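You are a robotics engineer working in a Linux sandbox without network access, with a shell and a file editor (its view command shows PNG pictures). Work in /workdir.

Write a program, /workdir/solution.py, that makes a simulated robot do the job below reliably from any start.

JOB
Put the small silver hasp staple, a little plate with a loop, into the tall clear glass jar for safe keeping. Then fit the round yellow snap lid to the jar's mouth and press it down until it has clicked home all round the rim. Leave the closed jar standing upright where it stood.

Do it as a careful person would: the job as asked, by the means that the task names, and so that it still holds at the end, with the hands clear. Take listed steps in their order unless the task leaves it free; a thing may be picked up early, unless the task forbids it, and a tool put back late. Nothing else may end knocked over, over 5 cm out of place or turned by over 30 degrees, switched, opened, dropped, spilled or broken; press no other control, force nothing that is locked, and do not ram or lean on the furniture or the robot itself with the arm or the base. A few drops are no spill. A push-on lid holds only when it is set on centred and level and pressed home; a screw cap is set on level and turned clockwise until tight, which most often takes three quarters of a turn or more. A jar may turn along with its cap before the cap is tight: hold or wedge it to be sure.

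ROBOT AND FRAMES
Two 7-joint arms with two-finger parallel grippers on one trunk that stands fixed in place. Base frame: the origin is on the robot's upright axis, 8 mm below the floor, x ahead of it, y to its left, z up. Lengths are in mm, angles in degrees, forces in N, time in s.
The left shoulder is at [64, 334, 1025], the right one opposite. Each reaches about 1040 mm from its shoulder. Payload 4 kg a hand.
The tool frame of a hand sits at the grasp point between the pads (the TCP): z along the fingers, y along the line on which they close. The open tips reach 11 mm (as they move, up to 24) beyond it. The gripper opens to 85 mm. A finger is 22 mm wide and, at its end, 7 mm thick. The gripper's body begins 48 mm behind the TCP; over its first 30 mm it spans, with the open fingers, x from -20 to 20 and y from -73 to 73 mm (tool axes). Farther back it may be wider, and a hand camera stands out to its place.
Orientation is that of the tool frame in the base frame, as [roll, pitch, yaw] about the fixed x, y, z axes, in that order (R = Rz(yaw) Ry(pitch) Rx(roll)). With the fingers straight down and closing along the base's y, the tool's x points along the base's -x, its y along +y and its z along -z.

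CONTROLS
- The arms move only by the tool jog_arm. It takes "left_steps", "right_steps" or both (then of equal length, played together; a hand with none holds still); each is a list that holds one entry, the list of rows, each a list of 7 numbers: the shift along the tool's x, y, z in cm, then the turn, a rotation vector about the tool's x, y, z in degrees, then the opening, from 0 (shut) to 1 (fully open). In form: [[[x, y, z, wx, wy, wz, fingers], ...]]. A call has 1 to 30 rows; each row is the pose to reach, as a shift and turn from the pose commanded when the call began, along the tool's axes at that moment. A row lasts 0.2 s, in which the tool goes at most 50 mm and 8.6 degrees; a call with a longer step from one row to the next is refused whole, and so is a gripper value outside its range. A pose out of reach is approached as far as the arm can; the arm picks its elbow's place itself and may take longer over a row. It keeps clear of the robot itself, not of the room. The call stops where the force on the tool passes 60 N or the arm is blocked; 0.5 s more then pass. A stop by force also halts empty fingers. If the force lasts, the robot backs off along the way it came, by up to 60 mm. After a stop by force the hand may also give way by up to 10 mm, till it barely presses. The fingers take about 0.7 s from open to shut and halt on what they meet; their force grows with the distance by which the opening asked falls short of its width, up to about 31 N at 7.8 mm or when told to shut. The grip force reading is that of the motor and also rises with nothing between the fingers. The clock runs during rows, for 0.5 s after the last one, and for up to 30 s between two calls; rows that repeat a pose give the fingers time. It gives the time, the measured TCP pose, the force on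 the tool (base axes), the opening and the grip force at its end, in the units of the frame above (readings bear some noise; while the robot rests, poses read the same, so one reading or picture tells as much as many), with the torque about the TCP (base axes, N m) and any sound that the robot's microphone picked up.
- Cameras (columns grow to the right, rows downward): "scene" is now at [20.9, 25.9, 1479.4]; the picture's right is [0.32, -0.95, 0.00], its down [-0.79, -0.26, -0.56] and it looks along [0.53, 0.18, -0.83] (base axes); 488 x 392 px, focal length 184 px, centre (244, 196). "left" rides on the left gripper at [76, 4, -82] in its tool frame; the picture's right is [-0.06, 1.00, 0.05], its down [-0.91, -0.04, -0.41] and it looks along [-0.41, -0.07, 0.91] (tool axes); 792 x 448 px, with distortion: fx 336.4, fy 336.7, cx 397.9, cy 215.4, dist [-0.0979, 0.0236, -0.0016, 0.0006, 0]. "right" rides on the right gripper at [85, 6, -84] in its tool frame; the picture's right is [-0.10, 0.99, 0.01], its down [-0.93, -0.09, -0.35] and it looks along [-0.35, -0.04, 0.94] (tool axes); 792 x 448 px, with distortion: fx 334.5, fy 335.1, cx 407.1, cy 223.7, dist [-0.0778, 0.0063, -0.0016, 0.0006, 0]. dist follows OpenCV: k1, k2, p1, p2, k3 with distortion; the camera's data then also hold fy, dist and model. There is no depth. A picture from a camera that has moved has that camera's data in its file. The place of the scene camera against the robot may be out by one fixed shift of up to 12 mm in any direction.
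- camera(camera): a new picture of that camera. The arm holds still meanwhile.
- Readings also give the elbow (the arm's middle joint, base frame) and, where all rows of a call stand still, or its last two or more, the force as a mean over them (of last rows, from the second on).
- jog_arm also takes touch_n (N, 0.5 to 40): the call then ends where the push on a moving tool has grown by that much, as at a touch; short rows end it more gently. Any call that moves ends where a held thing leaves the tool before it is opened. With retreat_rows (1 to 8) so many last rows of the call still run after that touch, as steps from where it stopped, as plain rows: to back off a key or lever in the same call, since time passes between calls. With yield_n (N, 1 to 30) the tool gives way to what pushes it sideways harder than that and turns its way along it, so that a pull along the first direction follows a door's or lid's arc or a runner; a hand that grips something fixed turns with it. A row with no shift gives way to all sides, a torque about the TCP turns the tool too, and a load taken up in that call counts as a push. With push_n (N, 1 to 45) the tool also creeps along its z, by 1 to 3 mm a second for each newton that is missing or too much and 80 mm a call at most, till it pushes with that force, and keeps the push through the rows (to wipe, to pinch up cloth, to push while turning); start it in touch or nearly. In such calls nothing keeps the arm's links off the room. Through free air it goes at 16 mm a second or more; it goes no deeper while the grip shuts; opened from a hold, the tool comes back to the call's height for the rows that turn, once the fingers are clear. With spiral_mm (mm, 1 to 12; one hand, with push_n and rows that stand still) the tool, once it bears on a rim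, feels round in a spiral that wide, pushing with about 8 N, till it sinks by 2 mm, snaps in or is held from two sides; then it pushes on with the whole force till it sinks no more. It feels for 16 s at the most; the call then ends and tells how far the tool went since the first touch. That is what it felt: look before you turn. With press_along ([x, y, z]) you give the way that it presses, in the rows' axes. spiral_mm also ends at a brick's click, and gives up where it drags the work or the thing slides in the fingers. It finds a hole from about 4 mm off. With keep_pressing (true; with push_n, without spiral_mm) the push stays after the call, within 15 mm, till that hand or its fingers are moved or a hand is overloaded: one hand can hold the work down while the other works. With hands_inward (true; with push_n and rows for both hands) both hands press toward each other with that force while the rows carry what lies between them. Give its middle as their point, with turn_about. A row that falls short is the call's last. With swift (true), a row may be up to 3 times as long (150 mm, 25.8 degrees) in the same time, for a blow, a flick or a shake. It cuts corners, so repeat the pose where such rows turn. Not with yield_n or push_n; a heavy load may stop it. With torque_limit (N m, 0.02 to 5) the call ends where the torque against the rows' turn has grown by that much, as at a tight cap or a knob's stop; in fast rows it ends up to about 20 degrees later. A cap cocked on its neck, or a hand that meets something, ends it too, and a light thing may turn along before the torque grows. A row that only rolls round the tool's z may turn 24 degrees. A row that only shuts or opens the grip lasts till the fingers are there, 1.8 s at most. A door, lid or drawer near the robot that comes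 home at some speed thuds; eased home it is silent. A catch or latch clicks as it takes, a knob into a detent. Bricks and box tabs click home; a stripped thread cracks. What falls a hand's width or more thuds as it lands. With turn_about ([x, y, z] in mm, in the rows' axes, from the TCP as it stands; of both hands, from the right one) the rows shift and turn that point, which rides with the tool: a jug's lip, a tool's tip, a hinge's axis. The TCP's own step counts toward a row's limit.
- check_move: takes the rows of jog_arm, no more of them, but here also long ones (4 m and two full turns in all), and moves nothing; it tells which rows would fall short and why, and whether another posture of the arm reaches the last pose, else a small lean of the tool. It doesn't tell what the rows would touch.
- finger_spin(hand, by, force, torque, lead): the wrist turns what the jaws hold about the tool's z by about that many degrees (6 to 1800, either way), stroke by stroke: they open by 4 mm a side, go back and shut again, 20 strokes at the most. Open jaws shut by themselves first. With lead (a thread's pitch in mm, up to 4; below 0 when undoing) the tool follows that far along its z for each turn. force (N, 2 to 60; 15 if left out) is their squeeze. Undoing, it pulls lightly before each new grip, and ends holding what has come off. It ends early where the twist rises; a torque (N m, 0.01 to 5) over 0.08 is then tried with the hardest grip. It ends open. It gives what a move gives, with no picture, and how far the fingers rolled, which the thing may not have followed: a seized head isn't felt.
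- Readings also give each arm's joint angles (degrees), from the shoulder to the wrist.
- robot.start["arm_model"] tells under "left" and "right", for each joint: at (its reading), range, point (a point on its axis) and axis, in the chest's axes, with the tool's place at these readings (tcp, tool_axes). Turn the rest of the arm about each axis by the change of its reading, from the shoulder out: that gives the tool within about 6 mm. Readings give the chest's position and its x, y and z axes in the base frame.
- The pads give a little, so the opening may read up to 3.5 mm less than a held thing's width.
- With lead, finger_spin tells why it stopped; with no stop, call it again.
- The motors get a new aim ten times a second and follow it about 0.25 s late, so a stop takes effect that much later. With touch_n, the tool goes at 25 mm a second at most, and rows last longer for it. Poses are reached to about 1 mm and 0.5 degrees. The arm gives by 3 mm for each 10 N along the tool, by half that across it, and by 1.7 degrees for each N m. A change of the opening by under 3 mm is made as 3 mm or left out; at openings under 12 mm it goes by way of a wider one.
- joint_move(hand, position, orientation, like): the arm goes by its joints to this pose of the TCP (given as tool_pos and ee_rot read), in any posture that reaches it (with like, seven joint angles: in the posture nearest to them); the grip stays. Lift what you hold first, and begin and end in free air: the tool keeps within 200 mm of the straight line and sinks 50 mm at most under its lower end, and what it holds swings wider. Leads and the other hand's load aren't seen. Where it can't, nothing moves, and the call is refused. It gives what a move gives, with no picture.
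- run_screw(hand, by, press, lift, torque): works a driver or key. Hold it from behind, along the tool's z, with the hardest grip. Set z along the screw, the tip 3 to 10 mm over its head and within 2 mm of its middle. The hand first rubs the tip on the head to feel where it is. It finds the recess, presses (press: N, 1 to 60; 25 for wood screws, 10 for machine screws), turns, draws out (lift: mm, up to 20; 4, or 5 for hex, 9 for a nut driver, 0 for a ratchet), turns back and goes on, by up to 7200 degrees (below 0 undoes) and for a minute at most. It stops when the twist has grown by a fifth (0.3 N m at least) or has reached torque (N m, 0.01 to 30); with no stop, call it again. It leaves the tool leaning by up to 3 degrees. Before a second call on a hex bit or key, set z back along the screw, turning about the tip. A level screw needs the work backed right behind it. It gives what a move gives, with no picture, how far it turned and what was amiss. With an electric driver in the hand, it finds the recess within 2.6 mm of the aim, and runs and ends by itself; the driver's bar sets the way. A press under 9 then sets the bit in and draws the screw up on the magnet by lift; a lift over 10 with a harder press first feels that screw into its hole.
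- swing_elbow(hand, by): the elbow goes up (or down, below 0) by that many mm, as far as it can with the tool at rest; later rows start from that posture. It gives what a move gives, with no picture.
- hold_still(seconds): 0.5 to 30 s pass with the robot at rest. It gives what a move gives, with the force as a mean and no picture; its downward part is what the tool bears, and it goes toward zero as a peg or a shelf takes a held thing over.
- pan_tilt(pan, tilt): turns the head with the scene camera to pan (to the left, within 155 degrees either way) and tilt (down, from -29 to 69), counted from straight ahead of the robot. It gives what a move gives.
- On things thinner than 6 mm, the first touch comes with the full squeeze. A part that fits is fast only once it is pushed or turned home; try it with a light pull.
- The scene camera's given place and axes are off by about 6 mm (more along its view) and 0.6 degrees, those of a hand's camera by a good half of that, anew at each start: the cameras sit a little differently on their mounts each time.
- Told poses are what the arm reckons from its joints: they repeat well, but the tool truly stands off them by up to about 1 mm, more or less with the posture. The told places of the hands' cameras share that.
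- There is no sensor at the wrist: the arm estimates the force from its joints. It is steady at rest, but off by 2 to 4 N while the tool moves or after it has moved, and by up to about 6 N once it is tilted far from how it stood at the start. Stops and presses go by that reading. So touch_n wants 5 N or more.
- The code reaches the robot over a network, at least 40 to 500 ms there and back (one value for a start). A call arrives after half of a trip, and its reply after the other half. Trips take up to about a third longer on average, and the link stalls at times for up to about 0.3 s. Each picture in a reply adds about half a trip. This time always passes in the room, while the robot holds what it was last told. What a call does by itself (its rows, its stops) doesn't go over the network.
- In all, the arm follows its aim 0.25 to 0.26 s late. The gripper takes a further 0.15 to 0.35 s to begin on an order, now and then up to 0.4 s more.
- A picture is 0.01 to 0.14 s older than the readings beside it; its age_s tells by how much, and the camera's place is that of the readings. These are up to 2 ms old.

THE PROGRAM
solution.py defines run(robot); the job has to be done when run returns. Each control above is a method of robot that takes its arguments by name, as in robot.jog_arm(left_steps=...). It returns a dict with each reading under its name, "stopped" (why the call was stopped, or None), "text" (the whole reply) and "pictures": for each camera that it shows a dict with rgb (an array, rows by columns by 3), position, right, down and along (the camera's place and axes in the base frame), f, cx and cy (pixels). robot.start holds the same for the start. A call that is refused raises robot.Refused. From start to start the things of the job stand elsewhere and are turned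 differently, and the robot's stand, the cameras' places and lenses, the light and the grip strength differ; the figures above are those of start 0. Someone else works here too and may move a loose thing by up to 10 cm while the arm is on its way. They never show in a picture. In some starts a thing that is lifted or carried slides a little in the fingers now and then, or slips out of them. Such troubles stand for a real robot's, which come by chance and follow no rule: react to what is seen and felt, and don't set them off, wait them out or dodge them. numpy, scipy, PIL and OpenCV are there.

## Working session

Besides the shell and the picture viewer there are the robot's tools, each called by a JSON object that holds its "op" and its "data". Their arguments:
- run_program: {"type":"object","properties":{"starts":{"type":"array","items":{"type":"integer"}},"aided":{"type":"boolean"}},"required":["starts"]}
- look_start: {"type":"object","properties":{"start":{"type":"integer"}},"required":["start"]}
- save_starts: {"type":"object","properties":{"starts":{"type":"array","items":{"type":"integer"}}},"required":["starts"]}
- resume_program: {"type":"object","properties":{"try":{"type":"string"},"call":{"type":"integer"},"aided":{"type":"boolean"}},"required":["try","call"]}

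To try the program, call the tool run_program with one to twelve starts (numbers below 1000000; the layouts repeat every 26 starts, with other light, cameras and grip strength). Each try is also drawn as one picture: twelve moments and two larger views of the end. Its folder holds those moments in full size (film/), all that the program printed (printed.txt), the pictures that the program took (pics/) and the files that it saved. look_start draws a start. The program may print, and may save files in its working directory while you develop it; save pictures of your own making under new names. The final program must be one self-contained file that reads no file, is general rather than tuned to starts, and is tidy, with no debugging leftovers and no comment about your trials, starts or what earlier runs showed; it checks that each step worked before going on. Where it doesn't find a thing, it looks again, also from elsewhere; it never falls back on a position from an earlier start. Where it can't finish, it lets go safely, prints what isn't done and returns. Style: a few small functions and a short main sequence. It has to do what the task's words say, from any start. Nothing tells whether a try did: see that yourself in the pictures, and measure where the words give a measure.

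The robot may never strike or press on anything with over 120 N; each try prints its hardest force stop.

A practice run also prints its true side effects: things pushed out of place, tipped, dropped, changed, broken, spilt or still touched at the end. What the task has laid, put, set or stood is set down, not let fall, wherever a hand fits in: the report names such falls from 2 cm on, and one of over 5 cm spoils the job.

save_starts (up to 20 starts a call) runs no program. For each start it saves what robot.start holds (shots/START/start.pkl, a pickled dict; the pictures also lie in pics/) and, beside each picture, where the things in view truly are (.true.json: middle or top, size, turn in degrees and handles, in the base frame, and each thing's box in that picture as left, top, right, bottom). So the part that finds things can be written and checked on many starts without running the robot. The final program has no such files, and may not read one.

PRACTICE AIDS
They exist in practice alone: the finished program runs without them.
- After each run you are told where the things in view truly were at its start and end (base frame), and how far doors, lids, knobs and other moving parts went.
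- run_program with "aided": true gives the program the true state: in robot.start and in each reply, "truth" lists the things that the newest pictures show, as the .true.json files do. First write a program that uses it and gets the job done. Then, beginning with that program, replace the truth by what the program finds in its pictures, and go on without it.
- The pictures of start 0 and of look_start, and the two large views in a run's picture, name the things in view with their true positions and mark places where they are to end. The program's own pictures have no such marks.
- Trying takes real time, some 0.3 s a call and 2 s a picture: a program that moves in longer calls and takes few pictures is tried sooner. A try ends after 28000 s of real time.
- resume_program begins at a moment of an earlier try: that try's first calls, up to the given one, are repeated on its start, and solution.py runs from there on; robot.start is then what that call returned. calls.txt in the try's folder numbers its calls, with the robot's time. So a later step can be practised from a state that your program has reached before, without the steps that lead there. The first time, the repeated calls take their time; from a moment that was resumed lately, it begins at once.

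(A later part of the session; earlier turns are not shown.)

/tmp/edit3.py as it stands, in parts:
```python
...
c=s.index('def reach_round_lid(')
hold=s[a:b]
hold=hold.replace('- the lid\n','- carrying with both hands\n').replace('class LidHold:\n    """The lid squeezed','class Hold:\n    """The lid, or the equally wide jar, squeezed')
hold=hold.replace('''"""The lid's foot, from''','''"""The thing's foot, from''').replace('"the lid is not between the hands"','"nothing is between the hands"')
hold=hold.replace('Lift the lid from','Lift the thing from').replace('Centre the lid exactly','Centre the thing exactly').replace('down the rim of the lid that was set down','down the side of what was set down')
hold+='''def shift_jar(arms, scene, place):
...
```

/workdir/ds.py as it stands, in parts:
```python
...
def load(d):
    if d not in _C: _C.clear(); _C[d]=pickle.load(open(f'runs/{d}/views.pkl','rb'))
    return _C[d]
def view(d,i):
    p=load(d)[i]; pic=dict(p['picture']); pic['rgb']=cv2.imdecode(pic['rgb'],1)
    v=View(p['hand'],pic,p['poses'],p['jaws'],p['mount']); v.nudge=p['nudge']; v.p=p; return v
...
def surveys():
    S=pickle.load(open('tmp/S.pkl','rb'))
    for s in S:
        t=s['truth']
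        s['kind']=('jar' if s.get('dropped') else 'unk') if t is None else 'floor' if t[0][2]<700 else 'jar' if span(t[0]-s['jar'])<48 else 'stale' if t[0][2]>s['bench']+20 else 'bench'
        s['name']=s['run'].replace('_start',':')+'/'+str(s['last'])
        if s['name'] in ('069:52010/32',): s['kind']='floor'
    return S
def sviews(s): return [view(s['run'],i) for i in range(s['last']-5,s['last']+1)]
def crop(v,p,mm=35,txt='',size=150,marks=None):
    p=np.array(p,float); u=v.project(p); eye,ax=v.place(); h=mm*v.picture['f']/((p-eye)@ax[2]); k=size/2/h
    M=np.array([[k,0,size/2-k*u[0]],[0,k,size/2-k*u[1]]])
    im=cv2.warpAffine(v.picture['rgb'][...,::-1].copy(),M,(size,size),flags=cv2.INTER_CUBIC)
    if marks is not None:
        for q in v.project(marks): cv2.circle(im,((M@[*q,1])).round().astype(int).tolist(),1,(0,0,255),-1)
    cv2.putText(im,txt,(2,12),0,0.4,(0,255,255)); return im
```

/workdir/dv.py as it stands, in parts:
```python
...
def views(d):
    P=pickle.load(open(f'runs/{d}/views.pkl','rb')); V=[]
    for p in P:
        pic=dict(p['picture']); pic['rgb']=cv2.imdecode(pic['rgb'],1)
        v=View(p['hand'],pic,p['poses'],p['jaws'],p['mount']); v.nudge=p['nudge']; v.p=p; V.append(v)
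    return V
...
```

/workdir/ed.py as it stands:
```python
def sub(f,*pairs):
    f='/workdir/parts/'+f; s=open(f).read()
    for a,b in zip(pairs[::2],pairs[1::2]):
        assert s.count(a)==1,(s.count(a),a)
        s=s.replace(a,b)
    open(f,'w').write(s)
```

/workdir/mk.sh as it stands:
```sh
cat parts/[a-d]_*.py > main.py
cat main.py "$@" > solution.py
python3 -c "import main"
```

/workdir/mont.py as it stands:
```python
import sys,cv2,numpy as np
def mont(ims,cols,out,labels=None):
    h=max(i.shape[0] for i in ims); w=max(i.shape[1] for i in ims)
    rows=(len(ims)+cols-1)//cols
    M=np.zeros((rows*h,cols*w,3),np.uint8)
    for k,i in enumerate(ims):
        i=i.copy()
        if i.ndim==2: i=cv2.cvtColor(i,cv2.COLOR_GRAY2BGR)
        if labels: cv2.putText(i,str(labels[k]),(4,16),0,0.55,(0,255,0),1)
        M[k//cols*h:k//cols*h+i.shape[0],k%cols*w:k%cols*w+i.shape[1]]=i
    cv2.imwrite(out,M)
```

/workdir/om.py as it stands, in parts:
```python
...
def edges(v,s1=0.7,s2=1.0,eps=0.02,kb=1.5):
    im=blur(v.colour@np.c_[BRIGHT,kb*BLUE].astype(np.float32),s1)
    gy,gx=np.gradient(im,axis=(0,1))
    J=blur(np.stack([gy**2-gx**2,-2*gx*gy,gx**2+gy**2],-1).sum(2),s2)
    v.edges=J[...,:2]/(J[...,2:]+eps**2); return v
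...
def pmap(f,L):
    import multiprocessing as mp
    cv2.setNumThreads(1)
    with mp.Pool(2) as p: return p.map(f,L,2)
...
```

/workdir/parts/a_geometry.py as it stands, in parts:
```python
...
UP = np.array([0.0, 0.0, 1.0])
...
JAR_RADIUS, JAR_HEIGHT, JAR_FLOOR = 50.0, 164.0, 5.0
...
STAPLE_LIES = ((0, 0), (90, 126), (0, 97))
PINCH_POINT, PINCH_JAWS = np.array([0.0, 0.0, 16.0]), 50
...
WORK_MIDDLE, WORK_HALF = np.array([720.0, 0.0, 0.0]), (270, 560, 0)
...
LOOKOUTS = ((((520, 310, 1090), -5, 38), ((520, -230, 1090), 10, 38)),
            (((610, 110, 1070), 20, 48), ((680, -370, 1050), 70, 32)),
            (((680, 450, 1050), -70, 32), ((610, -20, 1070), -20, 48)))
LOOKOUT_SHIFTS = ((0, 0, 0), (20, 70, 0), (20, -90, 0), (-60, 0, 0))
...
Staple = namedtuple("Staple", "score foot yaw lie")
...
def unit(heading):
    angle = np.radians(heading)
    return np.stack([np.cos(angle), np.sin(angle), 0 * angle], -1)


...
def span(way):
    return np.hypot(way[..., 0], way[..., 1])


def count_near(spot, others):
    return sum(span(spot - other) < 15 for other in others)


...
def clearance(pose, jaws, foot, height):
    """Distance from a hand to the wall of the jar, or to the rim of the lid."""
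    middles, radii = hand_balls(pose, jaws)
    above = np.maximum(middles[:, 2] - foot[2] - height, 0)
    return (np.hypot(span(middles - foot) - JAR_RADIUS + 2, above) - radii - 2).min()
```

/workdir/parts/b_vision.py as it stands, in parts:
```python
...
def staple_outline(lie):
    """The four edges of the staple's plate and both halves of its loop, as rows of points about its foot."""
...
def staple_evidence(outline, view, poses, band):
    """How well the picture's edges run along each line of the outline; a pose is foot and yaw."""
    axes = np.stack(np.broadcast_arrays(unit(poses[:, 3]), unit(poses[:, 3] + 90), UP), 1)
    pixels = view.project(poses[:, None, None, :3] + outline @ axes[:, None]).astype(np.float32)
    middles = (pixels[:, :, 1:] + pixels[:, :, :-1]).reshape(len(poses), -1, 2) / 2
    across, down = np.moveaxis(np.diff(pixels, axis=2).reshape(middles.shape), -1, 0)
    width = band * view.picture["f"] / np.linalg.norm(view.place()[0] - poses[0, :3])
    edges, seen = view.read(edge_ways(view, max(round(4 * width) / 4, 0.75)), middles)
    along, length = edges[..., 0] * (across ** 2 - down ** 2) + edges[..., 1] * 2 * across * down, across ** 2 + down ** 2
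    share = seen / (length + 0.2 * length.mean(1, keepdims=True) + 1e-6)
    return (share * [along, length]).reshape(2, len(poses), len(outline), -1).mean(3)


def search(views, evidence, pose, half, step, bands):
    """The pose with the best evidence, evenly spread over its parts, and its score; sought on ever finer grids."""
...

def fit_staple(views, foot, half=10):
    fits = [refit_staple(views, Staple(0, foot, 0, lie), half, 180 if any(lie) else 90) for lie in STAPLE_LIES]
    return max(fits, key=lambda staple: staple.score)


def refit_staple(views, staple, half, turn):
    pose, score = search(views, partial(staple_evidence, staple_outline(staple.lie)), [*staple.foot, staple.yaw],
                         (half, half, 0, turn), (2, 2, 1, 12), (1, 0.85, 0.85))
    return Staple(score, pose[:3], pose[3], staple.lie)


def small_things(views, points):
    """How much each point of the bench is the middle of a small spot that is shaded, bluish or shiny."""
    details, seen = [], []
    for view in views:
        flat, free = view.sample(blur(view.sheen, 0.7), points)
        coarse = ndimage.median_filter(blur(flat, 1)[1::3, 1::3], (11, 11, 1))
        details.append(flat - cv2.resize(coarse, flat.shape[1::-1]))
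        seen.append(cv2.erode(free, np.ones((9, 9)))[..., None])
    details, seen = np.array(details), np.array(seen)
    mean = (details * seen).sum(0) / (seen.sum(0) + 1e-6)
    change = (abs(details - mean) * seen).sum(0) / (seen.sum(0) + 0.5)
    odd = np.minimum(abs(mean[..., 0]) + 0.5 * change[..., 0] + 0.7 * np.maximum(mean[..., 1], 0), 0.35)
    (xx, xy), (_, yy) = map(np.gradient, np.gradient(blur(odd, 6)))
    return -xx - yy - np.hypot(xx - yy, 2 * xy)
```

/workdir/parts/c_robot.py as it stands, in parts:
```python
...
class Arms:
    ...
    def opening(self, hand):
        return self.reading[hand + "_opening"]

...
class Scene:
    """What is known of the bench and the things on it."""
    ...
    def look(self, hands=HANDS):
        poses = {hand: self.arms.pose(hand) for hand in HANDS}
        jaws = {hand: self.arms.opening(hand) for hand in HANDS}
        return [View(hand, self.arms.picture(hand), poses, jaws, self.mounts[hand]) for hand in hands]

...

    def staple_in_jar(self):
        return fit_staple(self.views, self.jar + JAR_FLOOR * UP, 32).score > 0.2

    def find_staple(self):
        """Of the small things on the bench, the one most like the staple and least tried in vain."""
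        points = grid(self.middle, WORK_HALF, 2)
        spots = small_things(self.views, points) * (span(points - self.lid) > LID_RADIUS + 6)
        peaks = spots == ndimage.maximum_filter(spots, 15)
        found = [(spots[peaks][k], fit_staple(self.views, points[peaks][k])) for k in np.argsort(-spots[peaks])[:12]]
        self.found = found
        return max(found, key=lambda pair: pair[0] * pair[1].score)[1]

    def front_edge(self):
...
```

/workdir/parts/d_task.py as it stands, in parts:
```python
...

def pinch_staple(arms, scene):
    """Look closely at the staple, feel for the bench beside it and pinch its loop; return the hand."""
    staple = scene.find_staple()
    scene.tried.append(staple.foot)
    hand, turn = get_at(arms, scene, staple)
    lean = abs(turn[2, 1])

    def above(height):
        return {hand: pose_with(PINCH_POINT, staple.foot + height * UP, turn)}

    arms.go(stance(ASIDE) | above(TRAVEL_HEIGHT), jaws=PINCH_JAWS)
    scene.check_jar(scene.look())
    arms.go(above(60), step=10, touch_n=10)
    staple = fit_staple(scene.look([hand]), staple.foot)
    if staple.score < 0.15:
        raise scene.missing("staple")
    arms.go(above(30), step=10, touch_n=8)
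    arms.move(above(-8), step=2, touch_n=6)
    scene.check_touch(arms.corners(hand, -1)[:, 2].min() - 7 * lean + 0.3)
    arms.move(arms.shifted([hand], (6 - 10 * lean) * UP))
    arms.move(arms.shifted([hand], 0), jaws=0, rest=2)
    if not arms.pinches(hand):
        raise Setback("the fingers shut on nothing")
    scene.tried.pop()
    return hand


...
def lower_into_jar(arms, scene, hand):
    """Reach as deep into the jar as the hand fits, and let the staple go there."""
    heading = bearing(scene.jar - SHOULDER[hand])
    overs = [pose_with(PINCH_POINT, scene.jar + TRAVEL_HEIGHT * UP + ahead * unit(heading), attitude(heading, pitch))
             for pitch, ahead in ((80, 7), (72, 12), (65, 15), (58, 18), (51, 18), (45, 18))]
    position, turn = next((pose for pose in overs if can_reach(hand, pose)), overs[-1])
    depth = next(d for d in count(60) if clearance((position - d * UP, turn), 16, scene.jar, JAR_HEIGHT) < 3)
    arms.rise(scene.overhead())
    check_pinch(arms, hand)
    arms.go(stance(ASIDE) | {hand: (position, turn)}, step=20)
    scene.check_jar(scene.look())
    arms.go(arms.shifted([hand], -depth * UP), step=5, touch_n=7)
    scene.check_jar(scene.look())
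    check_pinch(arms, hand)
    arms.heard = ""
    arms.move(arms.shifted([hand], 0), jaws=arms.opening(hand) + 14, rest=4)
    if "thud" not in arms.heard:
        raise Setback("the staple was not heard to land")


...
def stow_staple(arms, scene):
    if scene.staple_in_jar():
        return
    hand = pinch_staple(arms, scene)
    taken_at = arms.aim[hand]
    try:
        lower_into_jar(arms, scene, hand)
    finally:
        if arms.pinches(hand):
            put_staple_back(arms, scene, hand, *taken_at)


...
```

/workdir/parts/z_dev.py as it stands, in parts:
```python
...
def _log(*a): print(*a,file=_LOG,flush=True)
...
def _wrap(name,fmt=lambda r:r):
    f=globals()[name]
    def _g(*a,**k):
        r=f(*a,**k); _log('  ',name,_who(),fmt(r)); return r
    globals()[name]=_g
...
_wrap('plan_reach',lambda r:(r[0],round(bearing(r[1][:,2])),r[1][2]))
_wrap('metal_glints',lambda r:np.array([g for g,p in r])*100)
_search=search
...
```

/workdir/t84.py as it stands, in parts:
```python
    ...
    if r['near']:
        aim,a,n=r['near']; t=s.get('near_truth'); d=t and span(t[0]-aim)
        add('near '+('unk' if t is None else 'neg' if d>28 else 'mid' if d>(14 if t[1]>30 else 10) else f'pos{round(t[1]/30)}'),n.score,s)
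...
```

View /workdir/tmp/a.png

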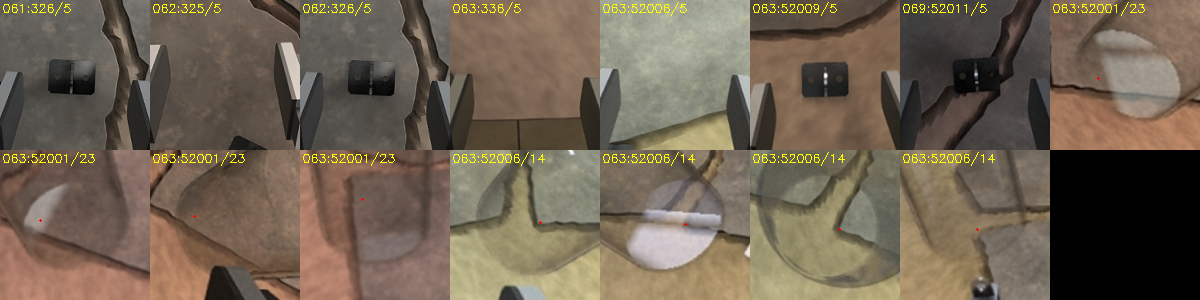

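```bash
cd /workdir && for i in $(seq 56); do [ -f tmp/c83b.pkl ] && [ -s tmp/c83b.pkl ] && break; sleep 10; done; cat tmp/b.log; ls -la tmp/c83b.pkl
```

```text
ls: cannot access 'tmp/c83b.pkl': No such file or directory
```

```bash
cd /workdir && for i in $(seq 56); do [ -s tmp/c83b.pkl ] && break; sleep 10; done; python3 t84.py b; python3 - <<'EOF'
from ds import *
R=sum((pickle.load(open(f'tmp/c83{k}.pkl','rb')) for k in 'ab'),[])
L=[]
for r in R:
    s=r['s']
    if s['kind']=='unk':
        F=sorted(r['found'],key=lambda c:-c[0]*c[1].score); m=[3600*b*f.score for b,f in F]
        L.append((round(m[0]/m[1],2),s['name'],round(m[0],2),F[0][1].lie,F[0][1].foot))
for l in sorted(L,key=lambda l:l[0])[:8]: print(*l)
print([(l[1],l[3]) for l in L if any(l[3])])
EOF
```

```text
299 [2.34 1.3 ]
false merit 247 1.04(052:129/74[ 886. -227.]) 1.05(059:319/24[958. 363.]) 1.06(049:127/5[916. 244.]) 1.08(042:4102/5[937. 270.]) .. 1.44 .. 3.38(059:313/41[740. 184.]) 5.39(023:42/23[618. 363.]) 5.44(059:313/32[700. 216.])
false score 247 0.11(017:13/18) 0.12(017:0/18) 0.12(017:13/24) 0.12(017:13/32) .. 0.16 .. 0.26(059:313/32) 0.34(059:313/41) 0.39(023:42/23)
injar bench 91 0.02(047:4102/14) 0.02(047:4102/5) 0.03(017:13/5) 0.03(017:2/5) .. 0.05 .. 0.12(049:111/5) 0.12(049:115/5) 0.13(049:105/5)
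injar jar 156 0.05(023:42/23) 0.08(059:313/41) 0.08(059:313/50) 0.09(059:313/32) .. 0.37 .. 0.47(039:60/18) 0.47(039:60/24) 0.48(059:312/18)
injar unk 52 0.02(039:65/14) 0.03(023:40/14) 0.03(023:46/5) 0.03(023:50/14) .. 0.06 .. 0.41(035:5/5) 0.41(040:25/25) 0.41(040:25/5)
merit flat 91 3.18(017:11/5) 3.25(042:1003/5) 3.40(048:44/5) 3.46(049:116/32) .. 5.47 .. 7.89(017:13/5) 8.76(048:74/5) 8.81(022:25/14)
near neg 21 -0.02(042:1003/5) -0.01(049:115/5) -0.01(049:116/14) 0.01(017:11/5) .. 0.12 .. 0.21(052:129/38) 0.22(051:129/20) 0.30(052:129/56)
near pos0 60 0.15(052:129/47) 0.18(052:129/20) 0.21(053:129/11) 0.22(017:11/14) .. 0.45 .. 0.59(017:2/5) 0.60(048:31/5) 0.60(049:116/23)
near unk 49 0.01(023:42/5) 0.01(059:313/5) 0.01(059:318/5) 0.02(023:40/5) .. 0.46 .. 0.58(039:53/5) 0.60(059:317/14) 0.65(023:49/5)
ratio flat 91 1.73(017:11/5) 1.90(048:44/5) 2.19(042:1003/5) 2.25(017:0/5) .. 3.99 .. 6.20(049:111/32) 6.21(049:127/5) 7.44(048:74/5)
score flat 91 0.28(017:4/5) 0.29(048:74/14) 0.30(042:4102/14) 0.30(042:4102/23) .. 0.36 .. 0.48(042:71/14) 0.48(042:71/23) 0.52(048:74/5)
[0.01, 0.01, 0.01, 0.02, 0.02, 0.03, 0.04, 0.08, 0.23, 0.25, 0.28, 0.31, 0.35, 0.35, 0.36, 0.39, 0.41, 0.43, 0.43, 0.44]
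1.04 054:25/5 1.34 (90, 126) [ 677.   -108.    779.52]
1.06 036:25/5 1.4 (0, 97) [860.5 421.  779. ]
1.1 040:25/25 1.47 (0, 97) [ 632.   -233.5   780.48]
1.21 040:25/15 1.35 (90, 126) [ 885.   -225.5   780.57]
1.34 037:25/5 2.02 (0, 0) [684.   -97.   780.87]
1.46 063:52008/5 2.19 (0, 0) [658.5  178.   777.83]
1.46 023:37/5 3.56 (0, 0) [713.   135.   772.27]
1.65 054:25/11 2.14 (0, 0) [684.   -97.   780.81]
[('063:52009/5', (90, 126)), ('036:25/5', (0, 97)), ('040:25/15', (90, 126)), ('040:25/25', (0, 97)), ('054:25/5', (90, 126))]
```

```bash
cd /workdir && export OMP_NUM_THREADS=1 OPENBLAS_NUM_THREADS=1; sed -i "s/        if s\['name'\] in ('069:52010\/32',): s\['kind'\]='floor'/&\n        if s['name']=='023:42\/23' or s['name'].startswith('059:313'): s['kind']='unk'/" ds.py; cat >> ds.py <<'EOF'
def smarks(f):
    o=staple_outline(f.lie).reshape(-1,3); return f.foot+o[:,:1]*unit(f.yaw)+o[:,1:2]*unit(f.yaw+90)+o[:,2:]*UP
EOF
cat > t85.py <<'EOF'
from ds import *
ims=[]
R=sum((pickle.load(open(f'tmp/c83{k}.pkl','rb')) for k in 'ab'),[])
print(sorted((round(float(r['jar'].score),2),r['s']['name']) for r in R if r['s']['kind']=='jar')[:16])
for r in R:
    s=r['s']
    if s['name'] in ('063:52009/5','063:52008/5'):
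        b,f=max(r['found'],key=lambda c:c[0]*c[1].score); V=sviews(s); print(36*b,f,[refit_staple(V,Staple(0,f.foot,0,l),10,180).score for l in STAPLE_LIES]); ims+=[crop(v,f.foot,35,s['name'],marks=smarks(f)) for v in V]
for r in R:
    s=r['s']
    if r['near']:
        aim,a,n=r['near']; t=s.get('near_truth'); d=span(t[0]-aim) if t else -1
        if (d>28 and n.score>0.07) or (d<28 and 0.05<n.score<0.23 and int(s['run'][:3])<61):
            v=view(s['run'],s['near']); ims.append(crop(v,aim,40,f"{s['name']} {d:.0f} {n.score:.2f}",marks=smarks(n)))
mont(ims,9,'tmp/a.png')
EOF
python3 t85.py; grep -h touch\  runs/063_start5200[89]/log.txt
```

```text
[(0.05, '023:42/23'), (0.08, '059:313/41'), (0.08, '059:313/50'), (0.09, '059:313/32'), (0.11, '059:313/59'), (0.12, '059:313/68'), (0.19, '066:52010/17'), (0.21, '062:325/38'), (0.22, '066:52010/5'), (0.24, '039:62/18'), (0.25, '039:62/26'), (0.25, '053:129/36'), (0.26, '017:0/36'), (0.26, '050:129/18'), (0.26, '053:129/24'), (0.26, '059:319/18')]
0.106984116 Staple(score=np.float32(0.20449224), foot=array([658.5 , 178.  , 777.83]), yaw=np.float64(0.0), lie=(0, 0)) [np.float32(0.20449224), np.float32(0.13365385), np.float32(0.1207478)]
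0.18579994 Staple(score=np.float32(0.23143919), foot=array([745. , 303. , 778.3]), yaw=np.float64(96.0), lie=(90, 126)) [np.float32(0.20619948), np.float32(0.23143919), np.float32(0.06714353)]
   touch 779.9 bench 777.8
   touch 784.0 bench 778.3
   touch 784.0 bench 784.0
```

View /workdir/tmp/a.png

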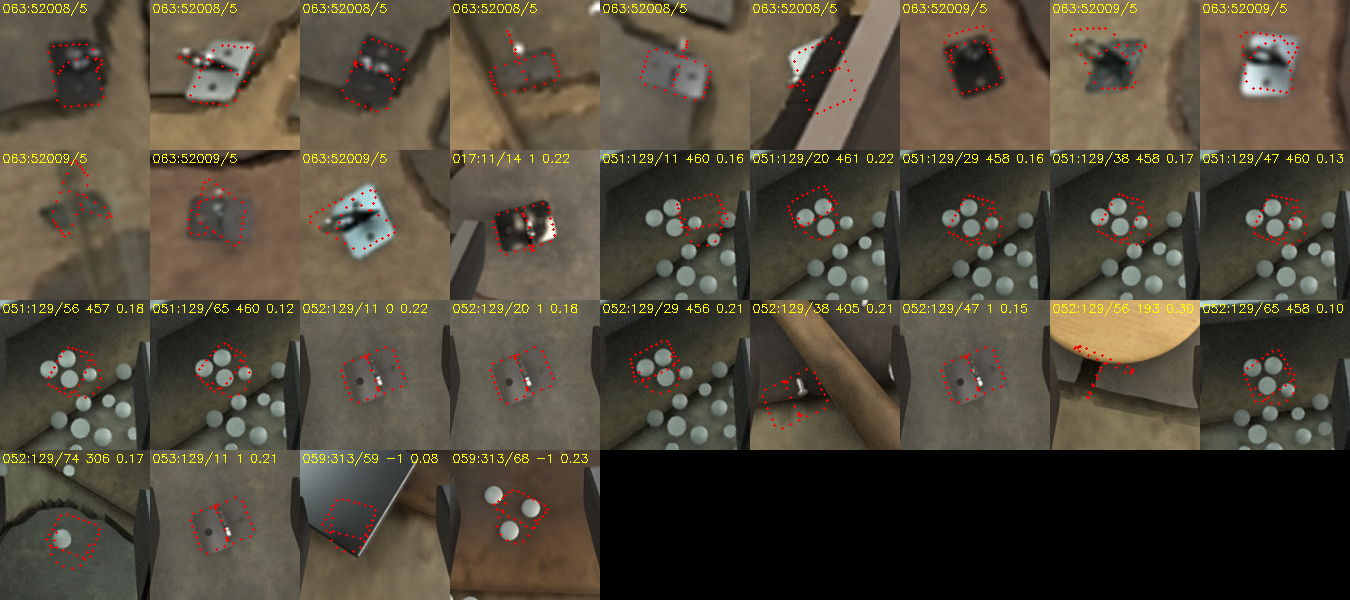

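```bash
cd /workdir && cat > t86.py <<'EOF'
from ds import *
R=sum((pickle.load(open(f'tmp/c83{k}.pkl','rb')) for k in 'ab'),[])
for rad,pen,rem in ((15,1,800),(15,2,800),(20,2,800),(20,2,600),(25,1,600)):
  first={};T=[];Fa=[]
  for r in R:
    s=r['s']; F=[(3600*b*f.score/(1+(span(f.foot-s['jar'])/rem)**2),f) for b,f in r['found'] if span(f.foot-s['jar'])>50]
    if s['last']==5:
        m,f=max(F,key=lambda c:c[0])
        if m>2 and s['kind']!='jar': first[s['run']]=[g.foot for _,g in F if span(g.foot-f.foot)>40]
        continue
    if s['run'] not in first or s['kind'] in('unk','stale') and not (s['run'][:12]=='059_start313' and s['last']>45): continue
    F=[(m/(1+pen*any(span(f.foot-o)<rad for o in first[s['run']])),f) for m,f in F]
    t=s['truth'][0] if s['kind']=='bench' else np.zeros(3)
    if s['kind']=='bench': T.append((round(float(max(m for m,f in F if span(f.foot-t)<28)),2),s['name']))
    if span(s['lid']-s['jar'])>50 if 'lid' in s else 0:
        m,f=max(((m,f) for m,f in F if span(f.foot-t)>=28),key=lambda c:c[0]); Fa.append((round(float(m),2),s['name'],*f.foot[:2].round().tolist()))
  T.sort(); Fa.sort(); print(rad,pen,rem,len(T),[t[0] for t in T[:10]],len(Fa),np.percentile([f[0] for f in Fa],[50,75,90,97]),Fa[-2:])
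EOF
python3 t86.py
```

```text
15 1 800 96 [0.61, 0.94, 1.32, 1.48, 1.86, 2.0, 2.0, 2.12, 2.29, 2.29] 218 [0.83 1.03 1.19 1.4 ] [(4.7, '023:42/23', 618.0, 363.0), (4.95, '059:313/32', 700.0, 216.0)]
15 2 800 96 [0.41, 0.94, 1.32, 1.34, 1.48, 1.86, 2.0, 2.12, 2.29, 2.29] 218 [0.82 1.03 1.19 1.4 ] [(4.7, '023:42/23', 618.0, 363.0), (4.95, '059:313/32', 700.0, 216.0)]
20 2 800 96 [0.31, 0.41, 1.32, 1.34, 1.48, 1.86, 2.0, 2.12, 2.29, 2.29] 218 [0.74 0.96 1.18 1.4 ] [(4.7, '023:42/23', 618.0, 363.0), (4.95, '059:313/32', 700.0, 216.0)]
20 2 600 96 [0.27, 0.35, 1.26, 1.28, 1.43, 1.83, 1.98, 2.09, 2.25, 2.26] 218 [0.65 0.86 1.11 1.35] [(4.27, '023:42/23', 618.0, 363.0), (4.63, '059:313/32', 700.0, 216.0)]
25 1 600 96 [0.4, 0.52, 1.28, 1.43, 1.83, 1.9, 1.98, 2.09, 2.25, 2.26] 218 [0.64 0.78 0.96 1.35] [(4.27, '023:42/23', 618.0, 363.0), (4.63, '059:313/32', 700.0, 216.0)]
```

```bash
cd /workdir && python3 - <<'EOF'
from ed import sub
sub('b_vision.py','''def fit_staple(views, foot, half=10):
    fits = [refit_staple(views, Staple(0, foot, 0, lie), half, 180 if any(lie) else 90) for lie in STAPLE_LIES]
    return max(fits, key=lambda staple: staple.score)


def refit_staple(views, staple, half, turn):
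    pose, score = search(views, partial(staple_evidence, staple_outline(staple.lie)), [*staple.foot, staple.yaw],
                         (half, half, 0, turn), (2, 2, 1, 12), (1, 0.85, 0.85))
    return Staple(score, pose[:3], pose[3], staple.lie)
''','''def refit_staple(views, staple, half):
    evidence = partial(staple_evidence, staple_outline(staple.lie))
    pose, score = search(views, evidence, [*staple.foot, staple.yaw], half, (2, 2, 3, 12), (1, 0.85, 0.85))
    return Staple(score, pose[:3], pose[3], staple.lie)


def fit_staple(views, foot, half):
    fits = [refit_staple(views, Staple(0, foot, 0, lie), (*half, 180 if any(lie) else 90)) for lie in STAPLE_LIES]
    return max(fits, key=lambda staple: staple.score)
''','''    return -xx - yy - np.hypot(xx - yy, 2 * xy)''','''    return -250 * (xx + yy + np.hypot(xx - yy, 2 * xy))''',
'''"""How much each point of the bench is the middle of a small spot that is shaded, bluish or shiny."""''','''"""Near 1 at the middle of each small round spot on the bench that is shaded, bluish or shiny."""''',
'''    along, length = edges[..., 0] * (across ** 2 - down ** 2) + edges[..., 1] * 2 * across * down, across ** 2 + down ** 2
''','''    along = edges[..., 0] * (across ** 2 - down ** 2) + edges[..., 1] * 2 * across * down
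    length = across ** 2 + down ** 2
''')
sub('c_robot.py','''    def staple_in_jar(self):
        return fit_staple(self.views, self.jar + JAR_FLOOR * UP, 32).score > 0.2
''','''    def staple_in_jar(self, on_bench):
        """Whether the staple shows on the jar's floor, and more clearly than the best match on the bench."""
        return fit_staple(self.views, self.jar + JAR_FLOOR * UP, (34, 34, 0)).score > max(on_bench.score, 0.16)
''','''        found = [(spots[peaks][k], fit_staple(self.views, points[peaks][k])) for k in np.argsort(-spots[peaks])[:12]]
        self.found = found
        return max(found, key=lambda pair: pair[0] * pair[1].score)[1]
''','''        found = []
        for k in np.argsort(-spots[peaks])[:12]:
            fit = fit_staple(self.views, points[peaks][k], (10, 10, 0 if self.touches else 3))
            remote = 1 + (span(fit.foot - self.jar) / 800) ** 2
            found.append(fit._replace(score=fit.score * spots[peaks][k] / remote))
        return max(found, key=lambda staple: staple.score / (1 + count_near(staple.foot, self.tried)))
''')
sub('d_task.py','''def pinch_staple(arms, scene):''','''def pinch_staple(arms, scene, staple):''','''    staple = scene.find_staple()
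    scene.tried''','''    scene.tried''','''    staple = fit_staple(scene.look([hand]), staple.foot)
    if staple.score < 0.15:
''','''    from_afar, staple = staple.score, refit_staple(scene.look([hand]), staple, (6, 6, 0, 12))
    if from_afar * staple.score < 0.03:
''','''    if scene.staple_in_jar():
        return
    hand = pinch_staple(arms, scene)
''','''    staple = scene.find_staple()
    if scene.staple_in_jar(staple):
        return
    hand = pinch_staple(arms, scene, staple)
''')
sub('z_dev.py',"_wrap('metal_glints',lambda r:np.array([g for g,p in r])*100)","""_fs=Scene.find_staple
def _fs2(self):
    r=_fs(self); _log('   FOUND',round(r.score,3),r.foot,r.yaw,r.lie); return r
Scene.find_staple=_fs2
_rf=refit_staple
def refit_staple(views,*a):
    r=_rf(views,*a)
    if len(views)==1: _log('   NEAR',round(r.score,3),r.foot,r.yaw,r.lie,'product',round(r.score*a[0].score,3))
    return r""")
EOF
sh mk.sh; cat > t87.py <<'EOF'
from ds import *
from om import pmap
import time,sys,main
def one(s):
    sc=Scene.__new__(Scene); sc.views=sviews(s); sc.middle=WORK_MIDDLE+s['bench']*UP; sc.jar=s['jar']; sc.lid=s['lid'] if 'lid' in s else s['tlid'][0]; sc.tried=[]; sc.touches=[] if s['last']==5 else [1]
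    p=sc.views[0].p['poses']['left'][0]-LOOKOUTS[0][0][0]; sh=min(LOOKOUT_SHIFTS,key=lambda q:span(p-q)); sc.middle=sc.middle+sh
    got=[]
    def mx(*a,**k):
        if len(a)==1 and isinstance(a[0],list) and len(a[0])==12: got[:]=a[0]
        return max(*a,**k)
    main.max=mx
    f=sc.find_staple(); n=None
    if 'near' in s:
        v=view(s['run'],s['near']); pos,turn=v.p['poses'][v.p['hand']]; aim=pos+turn@PINCH_POINT
        if 40<aim[2]-s['bench']<90 and span(aim-f.foot)<20: n=refit_staple([v],f,(6,6,0,12))
    return s,f,max(g.score for g in got if span(g.foot-f.foot)>30),n
S=surveys(); B=[s for s in S if 'near' in s and (s['last']==5 or s['kind']=='bench' and s['truth'][1]>30)]
R=pmap(one,B); pickle.dump(R,open('tmp/c87.pkl','wb'))
print(len(R))
print('ratio',sorted((round(float(f.score/g),2),s['name']) for s,f,g,n in R)[:8])
print('false',sorted(round(float(g),3) for s,f,g,n in R)[-6:])
print('lie',[(s['name'],f.lie) for s,f,g,n in R if abs(f.lie[1]-(s['truth'][1] if s['truth'] else 0))>15])
print('far',[(s['name'],span(f.foot-s['truth'][0]).round()) for s,f,g,n in R if s['truth'] and span(f.foot-s['truth'][0])>13])
print('prod',sorted((round(float(f.score*n.score),3),round(float(n.score),2)) for s,f,g,n in R if n)[:45])
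EOF
export OMP_NUM_THREADS=1 OPENBLAS_NUM_THREADS=1; time python3 t87.py
```

```text
121
ratio [(1.05, '069:52021/59'), (1.22, '069:52021/50'), (1.45, '069:52016/59'), (1.51, '069:52019/59'), (1.6, '023:41/5'), (1.61, '069:52016/41'), (1.73, '063:52008/5'), (1.81, '069:52020/50')]
false [0.121, 0.122, 0.124, 0.129, 0.134, 0.142]
lie []
far [('069:52021/23', np.float64(13.0)), ('069:52021/50', np.float64(651.0))]
prod [(-0.003, -0.01), (0.002, 0.01), (0.002, 0.01), (0.002, 0.01), (0.003, 0.01), (0.003, 0.01), (0.004, 0.01), (0.005, 0.01), (0.005, 0.01), (0.006, 0.01), (0.006, 0.01), (0.009, 0.02), (0.009, 0.02), (0.012, 0.02), (0.014, 0.03), (0.014, 0.03), (0.017, 0.04), (0.019, 0.03), (0.019, 0.03), (0.021, 0.04), (0.022, 0.26), (0.039, 0.23), (0.043, 0.18), (0.043, 0.47), (0.048, 0.37), (0.049, 0.28), (0.053, 0.51), (0.057, 0.39), (0.058, 0.37), (0.061, 0.24), (0.062, 0.27), (0.063, 0.39), (0.072, 0.52), (0.075, 0.33), (0.076, 0.3), (0.079, 0.32), (0.079, 0.48), (0.081, 0.31), (0.088, 0.26), (0.088, 0.28), (0.097, 0.41), (0.098, 0.41), (0.1, 0.4), (0.1, 0.41), (0.1, 0.41)]
real	5m34.914s
user	10m53.209s
sys	0m3.519s
```

```bash
cd /workdir && python3 - <<'EOF'
from ed import sub
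sub('d_task.py','''    depth = next(d for d in count(60) if clearance((position - d * UP, turn), 16, scene.jar, JAR_HEIGHT) < 3)
''','''    loose = arms.opening(hand) + 14
    depth = next(d for d in count(60) if clearance((position - d * UP, turn), loose, scene.jar, JAR_HEIGHT) < 3)
''','jaws=arms.opening(hand) + 14, rest=4','jaws=loose, rest=4')
EOF
sh mk.sh parts/z_dev.py; sed -n 30,75p runs/065_start52011/calls.txt | tr '\n' ';'
```

```text
30 107.9 s jog_arm;31 108.3 s camera;32 108.8 s camera;33 111.2 s jog_arm;34 113.1 s jog_arm;35 115.0 s jog_arm;36 119.8 s joint_move;37 127.4 s joint_move;38 128.5 s jog_arm;39 128.9 s camera;40 129.5 s camera;41 137.0 s joint_move;42 144.9 s joint_move;43 146.0 s jog_arm;44 146.4 s camera;45 147.0 s camera;46 155.1 s joint_move;47 163.8 s joint_move;48 164.9 s jog_arm;49 165.2 s camera;50 165.8 s camera;51 173.3 s jog_arm;52 182.4 s jog_arm;53 184.3 s jog_arm;54 187.3 s jog_arm;55 189.4 s jog_arm;56 195.3 s joint_move;57 202.8 s joint_move;58 204.0 s jog_arm;59 204.4 s camera;60 205.0 s camera;61 212.6 s joint_move;62 220.4 s joint_move;63 221.5 s jog_arm;64 221.9 s camera;65 222.5 s camera;66 230.6 s joint_move;67 240.2 s joint_move;68 241.3 s jog_arm;69 241.7 s camera;70 242.2 s camera;71 249.7 s jog_arm;72 258.8 s jog_arm;73 261.9 s jog_arm;74 263.0 s jog_arm;75 266.1 s jog_arm;
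```

{"op": "resume_program", "data": {"try": "065_start52010", "call": 35, "aided": false}}

```text
start 52010: the program ran to its end; ended at 275 s after 68 calls; force stops 0; side effects: none; picture: runs/070_start52010/film.png
truly, at the start (base frame, mm): hasp staple middle [720.0, 273.0, 789.0], turned 49.0 degrees; glass storage jar middle [725.0, 112.0, 860.0], turned -136.0 degrees
truly, at the end (base frame, mm): hasp staple middle [716.0, 111.0, 794.0], turned 38.0 degrees; glass storage jar middle [725.0, 112.0, 860.0], turned -136.0 degrees; steel backing bar middle [808.0, 590.0, 792.0], turned -88.0 degrees; sheet offcut middle [857.0, -556.0, 783.0], turned -96.0 degrees; lid middle [725.0, 112.0, 945.0], turned -89.0 degrees; rivet snap middle [954.0, -531.0, 793.0], turned 150.0 degrees; front bolt guide middle [1012.0, -459.0, 826.0], slid to 41.4 (shut 29.0, open 85.0); spare bolt guide middle [1013.0, -520.0, 839.0], turned -68.0 degrees; spare bolt guide middle [984.0, -429.0, 783.0], turned -13.0 degrees; front bolt guide middle [1015.0, -540.0, 833.0], slid to 46.4 (shut 29.0, open 85.0); front bolt guide middle [1016.0, -469.0, 811.0], slid to 29.0 (shut 29.0, open 85.0); small tin middle [599.0, 799.0, 808.0], turned -88.0 degrees; spare bolt guide middle [1035.0, -446.0, 815.0], turned -10.0 degrees; spare bolt guide middle [1007.0, -383.0, 783.0], turned 7.0 degrees; sliding bolt middle [1047.0, -501.0, 832.0], turned 170.0 degrees; sliding bolt middle [1056.0, -492.0, 810.0], turned 100.0 degrees
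truly, parts that move: hinge leaf turns from 0 (shut) to -180 (open) degrees: -86.8 at the start, -86.8 to -86.8 on the way, -86.8 at the end; hinge leaf turns from 0 (shut) to -180 (open) degrees: 0 at the start, 0 to 0 on the way, 0 at the end; hinge leaf turns from 0 (shut) to -180 (open) degrees: -14.2 at the start, -14.2 to -14.2 on the way, -14.2 at the end; hinge leaf turns from 0 (shut) to -180 (open) degrees: 0 at the start, 0 to 0 on the way, 0 at the end; hinge leaf turns from 0 (shut) to -180 (open) degrees: 0 at the start, 0 to 0 on the way, 0 at the end; hinge leaf turns from 0 (shut) to -180 (open) degrees: 0 at the start, 0 to 0 on the way, 0 at the end; hinge leaf turns from 0 (shut) to -180 (open) degrees: 0 at the start, 0 to 0 on the way, 0 at the end; left drawer slides from 0 (shut) to 330 (open) mm: 0 at the start, 0 to 0 on the way, 0 at the end
Done: the staple is in the jar and the lid has snapped home.
```

{"op": "resume_program", "data": {"try": "065_start52019", "call": 28, "aided": false}}

```text
start 52019: the program ran to its end; ended at 355 s after 106 calls; force stops 0; side effects: none; picture: runs/071_start52019/film.png
truly, at the start (base frame, mm): hasp staple middle [601.0, 294.0, 798.0], turned 124.0 degrees; glass storage jar middle [798.0, 238.0, 869.0], turned -177.0 degrees
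truly, at the end (base frame, mm): hasp staple middle [826.0, 236.0, 803.0], turned 110.0 degrees; glass storage jar middle [798.0, 238.0, 869.0], turned -177.0 degrees; lid middle [798.0, 238.0, 954.0], turned -88.0 degrees; old punched disc middle [769.0, 343.0, 788.0], turned -17.0 degrees; punched disc middle [761.0, 337.0, 788.0], turned 37.0 degrees; old punched disc middle [823.0, 392.0, 788.0], turned -84.0 degrees; steel backing bar middle [818.0, 598.0, 800.0], turned -87.0 degrees; punched disc middle [826.0, 379.0, 788.0], turned -16.0 degrees; old punched disc middle [820.0, 367.0, 788.0], turned -23.0 degrees; old punched disc middle [839.0, 388.0, 788.0], turned -21.0 degrees; old punched disc middle [831.0, 368.0, 788.0], turned -87.0 degrees; old punched disc middle [829.0, 357.0, 788.0], turned -71.0 degrees; old punched disc middle [820.0, 345.0, 788.0], turned -86.0 degrees; old punched disc middle [842.0, 373.0, 788.0], turned -54.0 degrees; old punched disc middle [802.0, 322.0, 788.0], turned -22.0 degrees; punched disc middle [842.0, 362.0, 788.0], turned -11.0 degrees
truly, parts that move: hinge leaf turns from 0 (shut) to -180 (open) degrees: 0 at the start, 0 to 0 on the way, 0 at the end; hinge leaf turns from 0 (shut) to -180 (open) degrees: 0 at the start, 0 to 0 on the way, 0 at the end; hinge leaf turns from 0 (shut) to -180 (open) degrees: -87.1 at the start, -87.1 to -87.1 on the way, -87.1 at the end; hinge leaf turns from 0 (shut) to -180 (open) degrees: 0 at the start, 0 to 0 on the way, 0 at the end; hinge leaf turns from 0 (shut) to -180 (open) degrees: 0 at the start, 0 to 0 on the way, 0 at the end; hinge leaf turns from 0 (shut) to -180 (open) degrees: 0 at the start, 0 to 0 on the way, 0 at the end; hinge leaf turns from 0 (shut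) to -180 (open) degrees: 0 at the start, 0 to 0 on the way, 0 at the end; hinge leaf turns from 0 (shut) to -180 (open) degrees: 0 at the start, 0 to 0 on the way, 0 at the end
stow_staple: the staple was not heard to land
Done: the staple is in the jar and the lid has snapped home.
```

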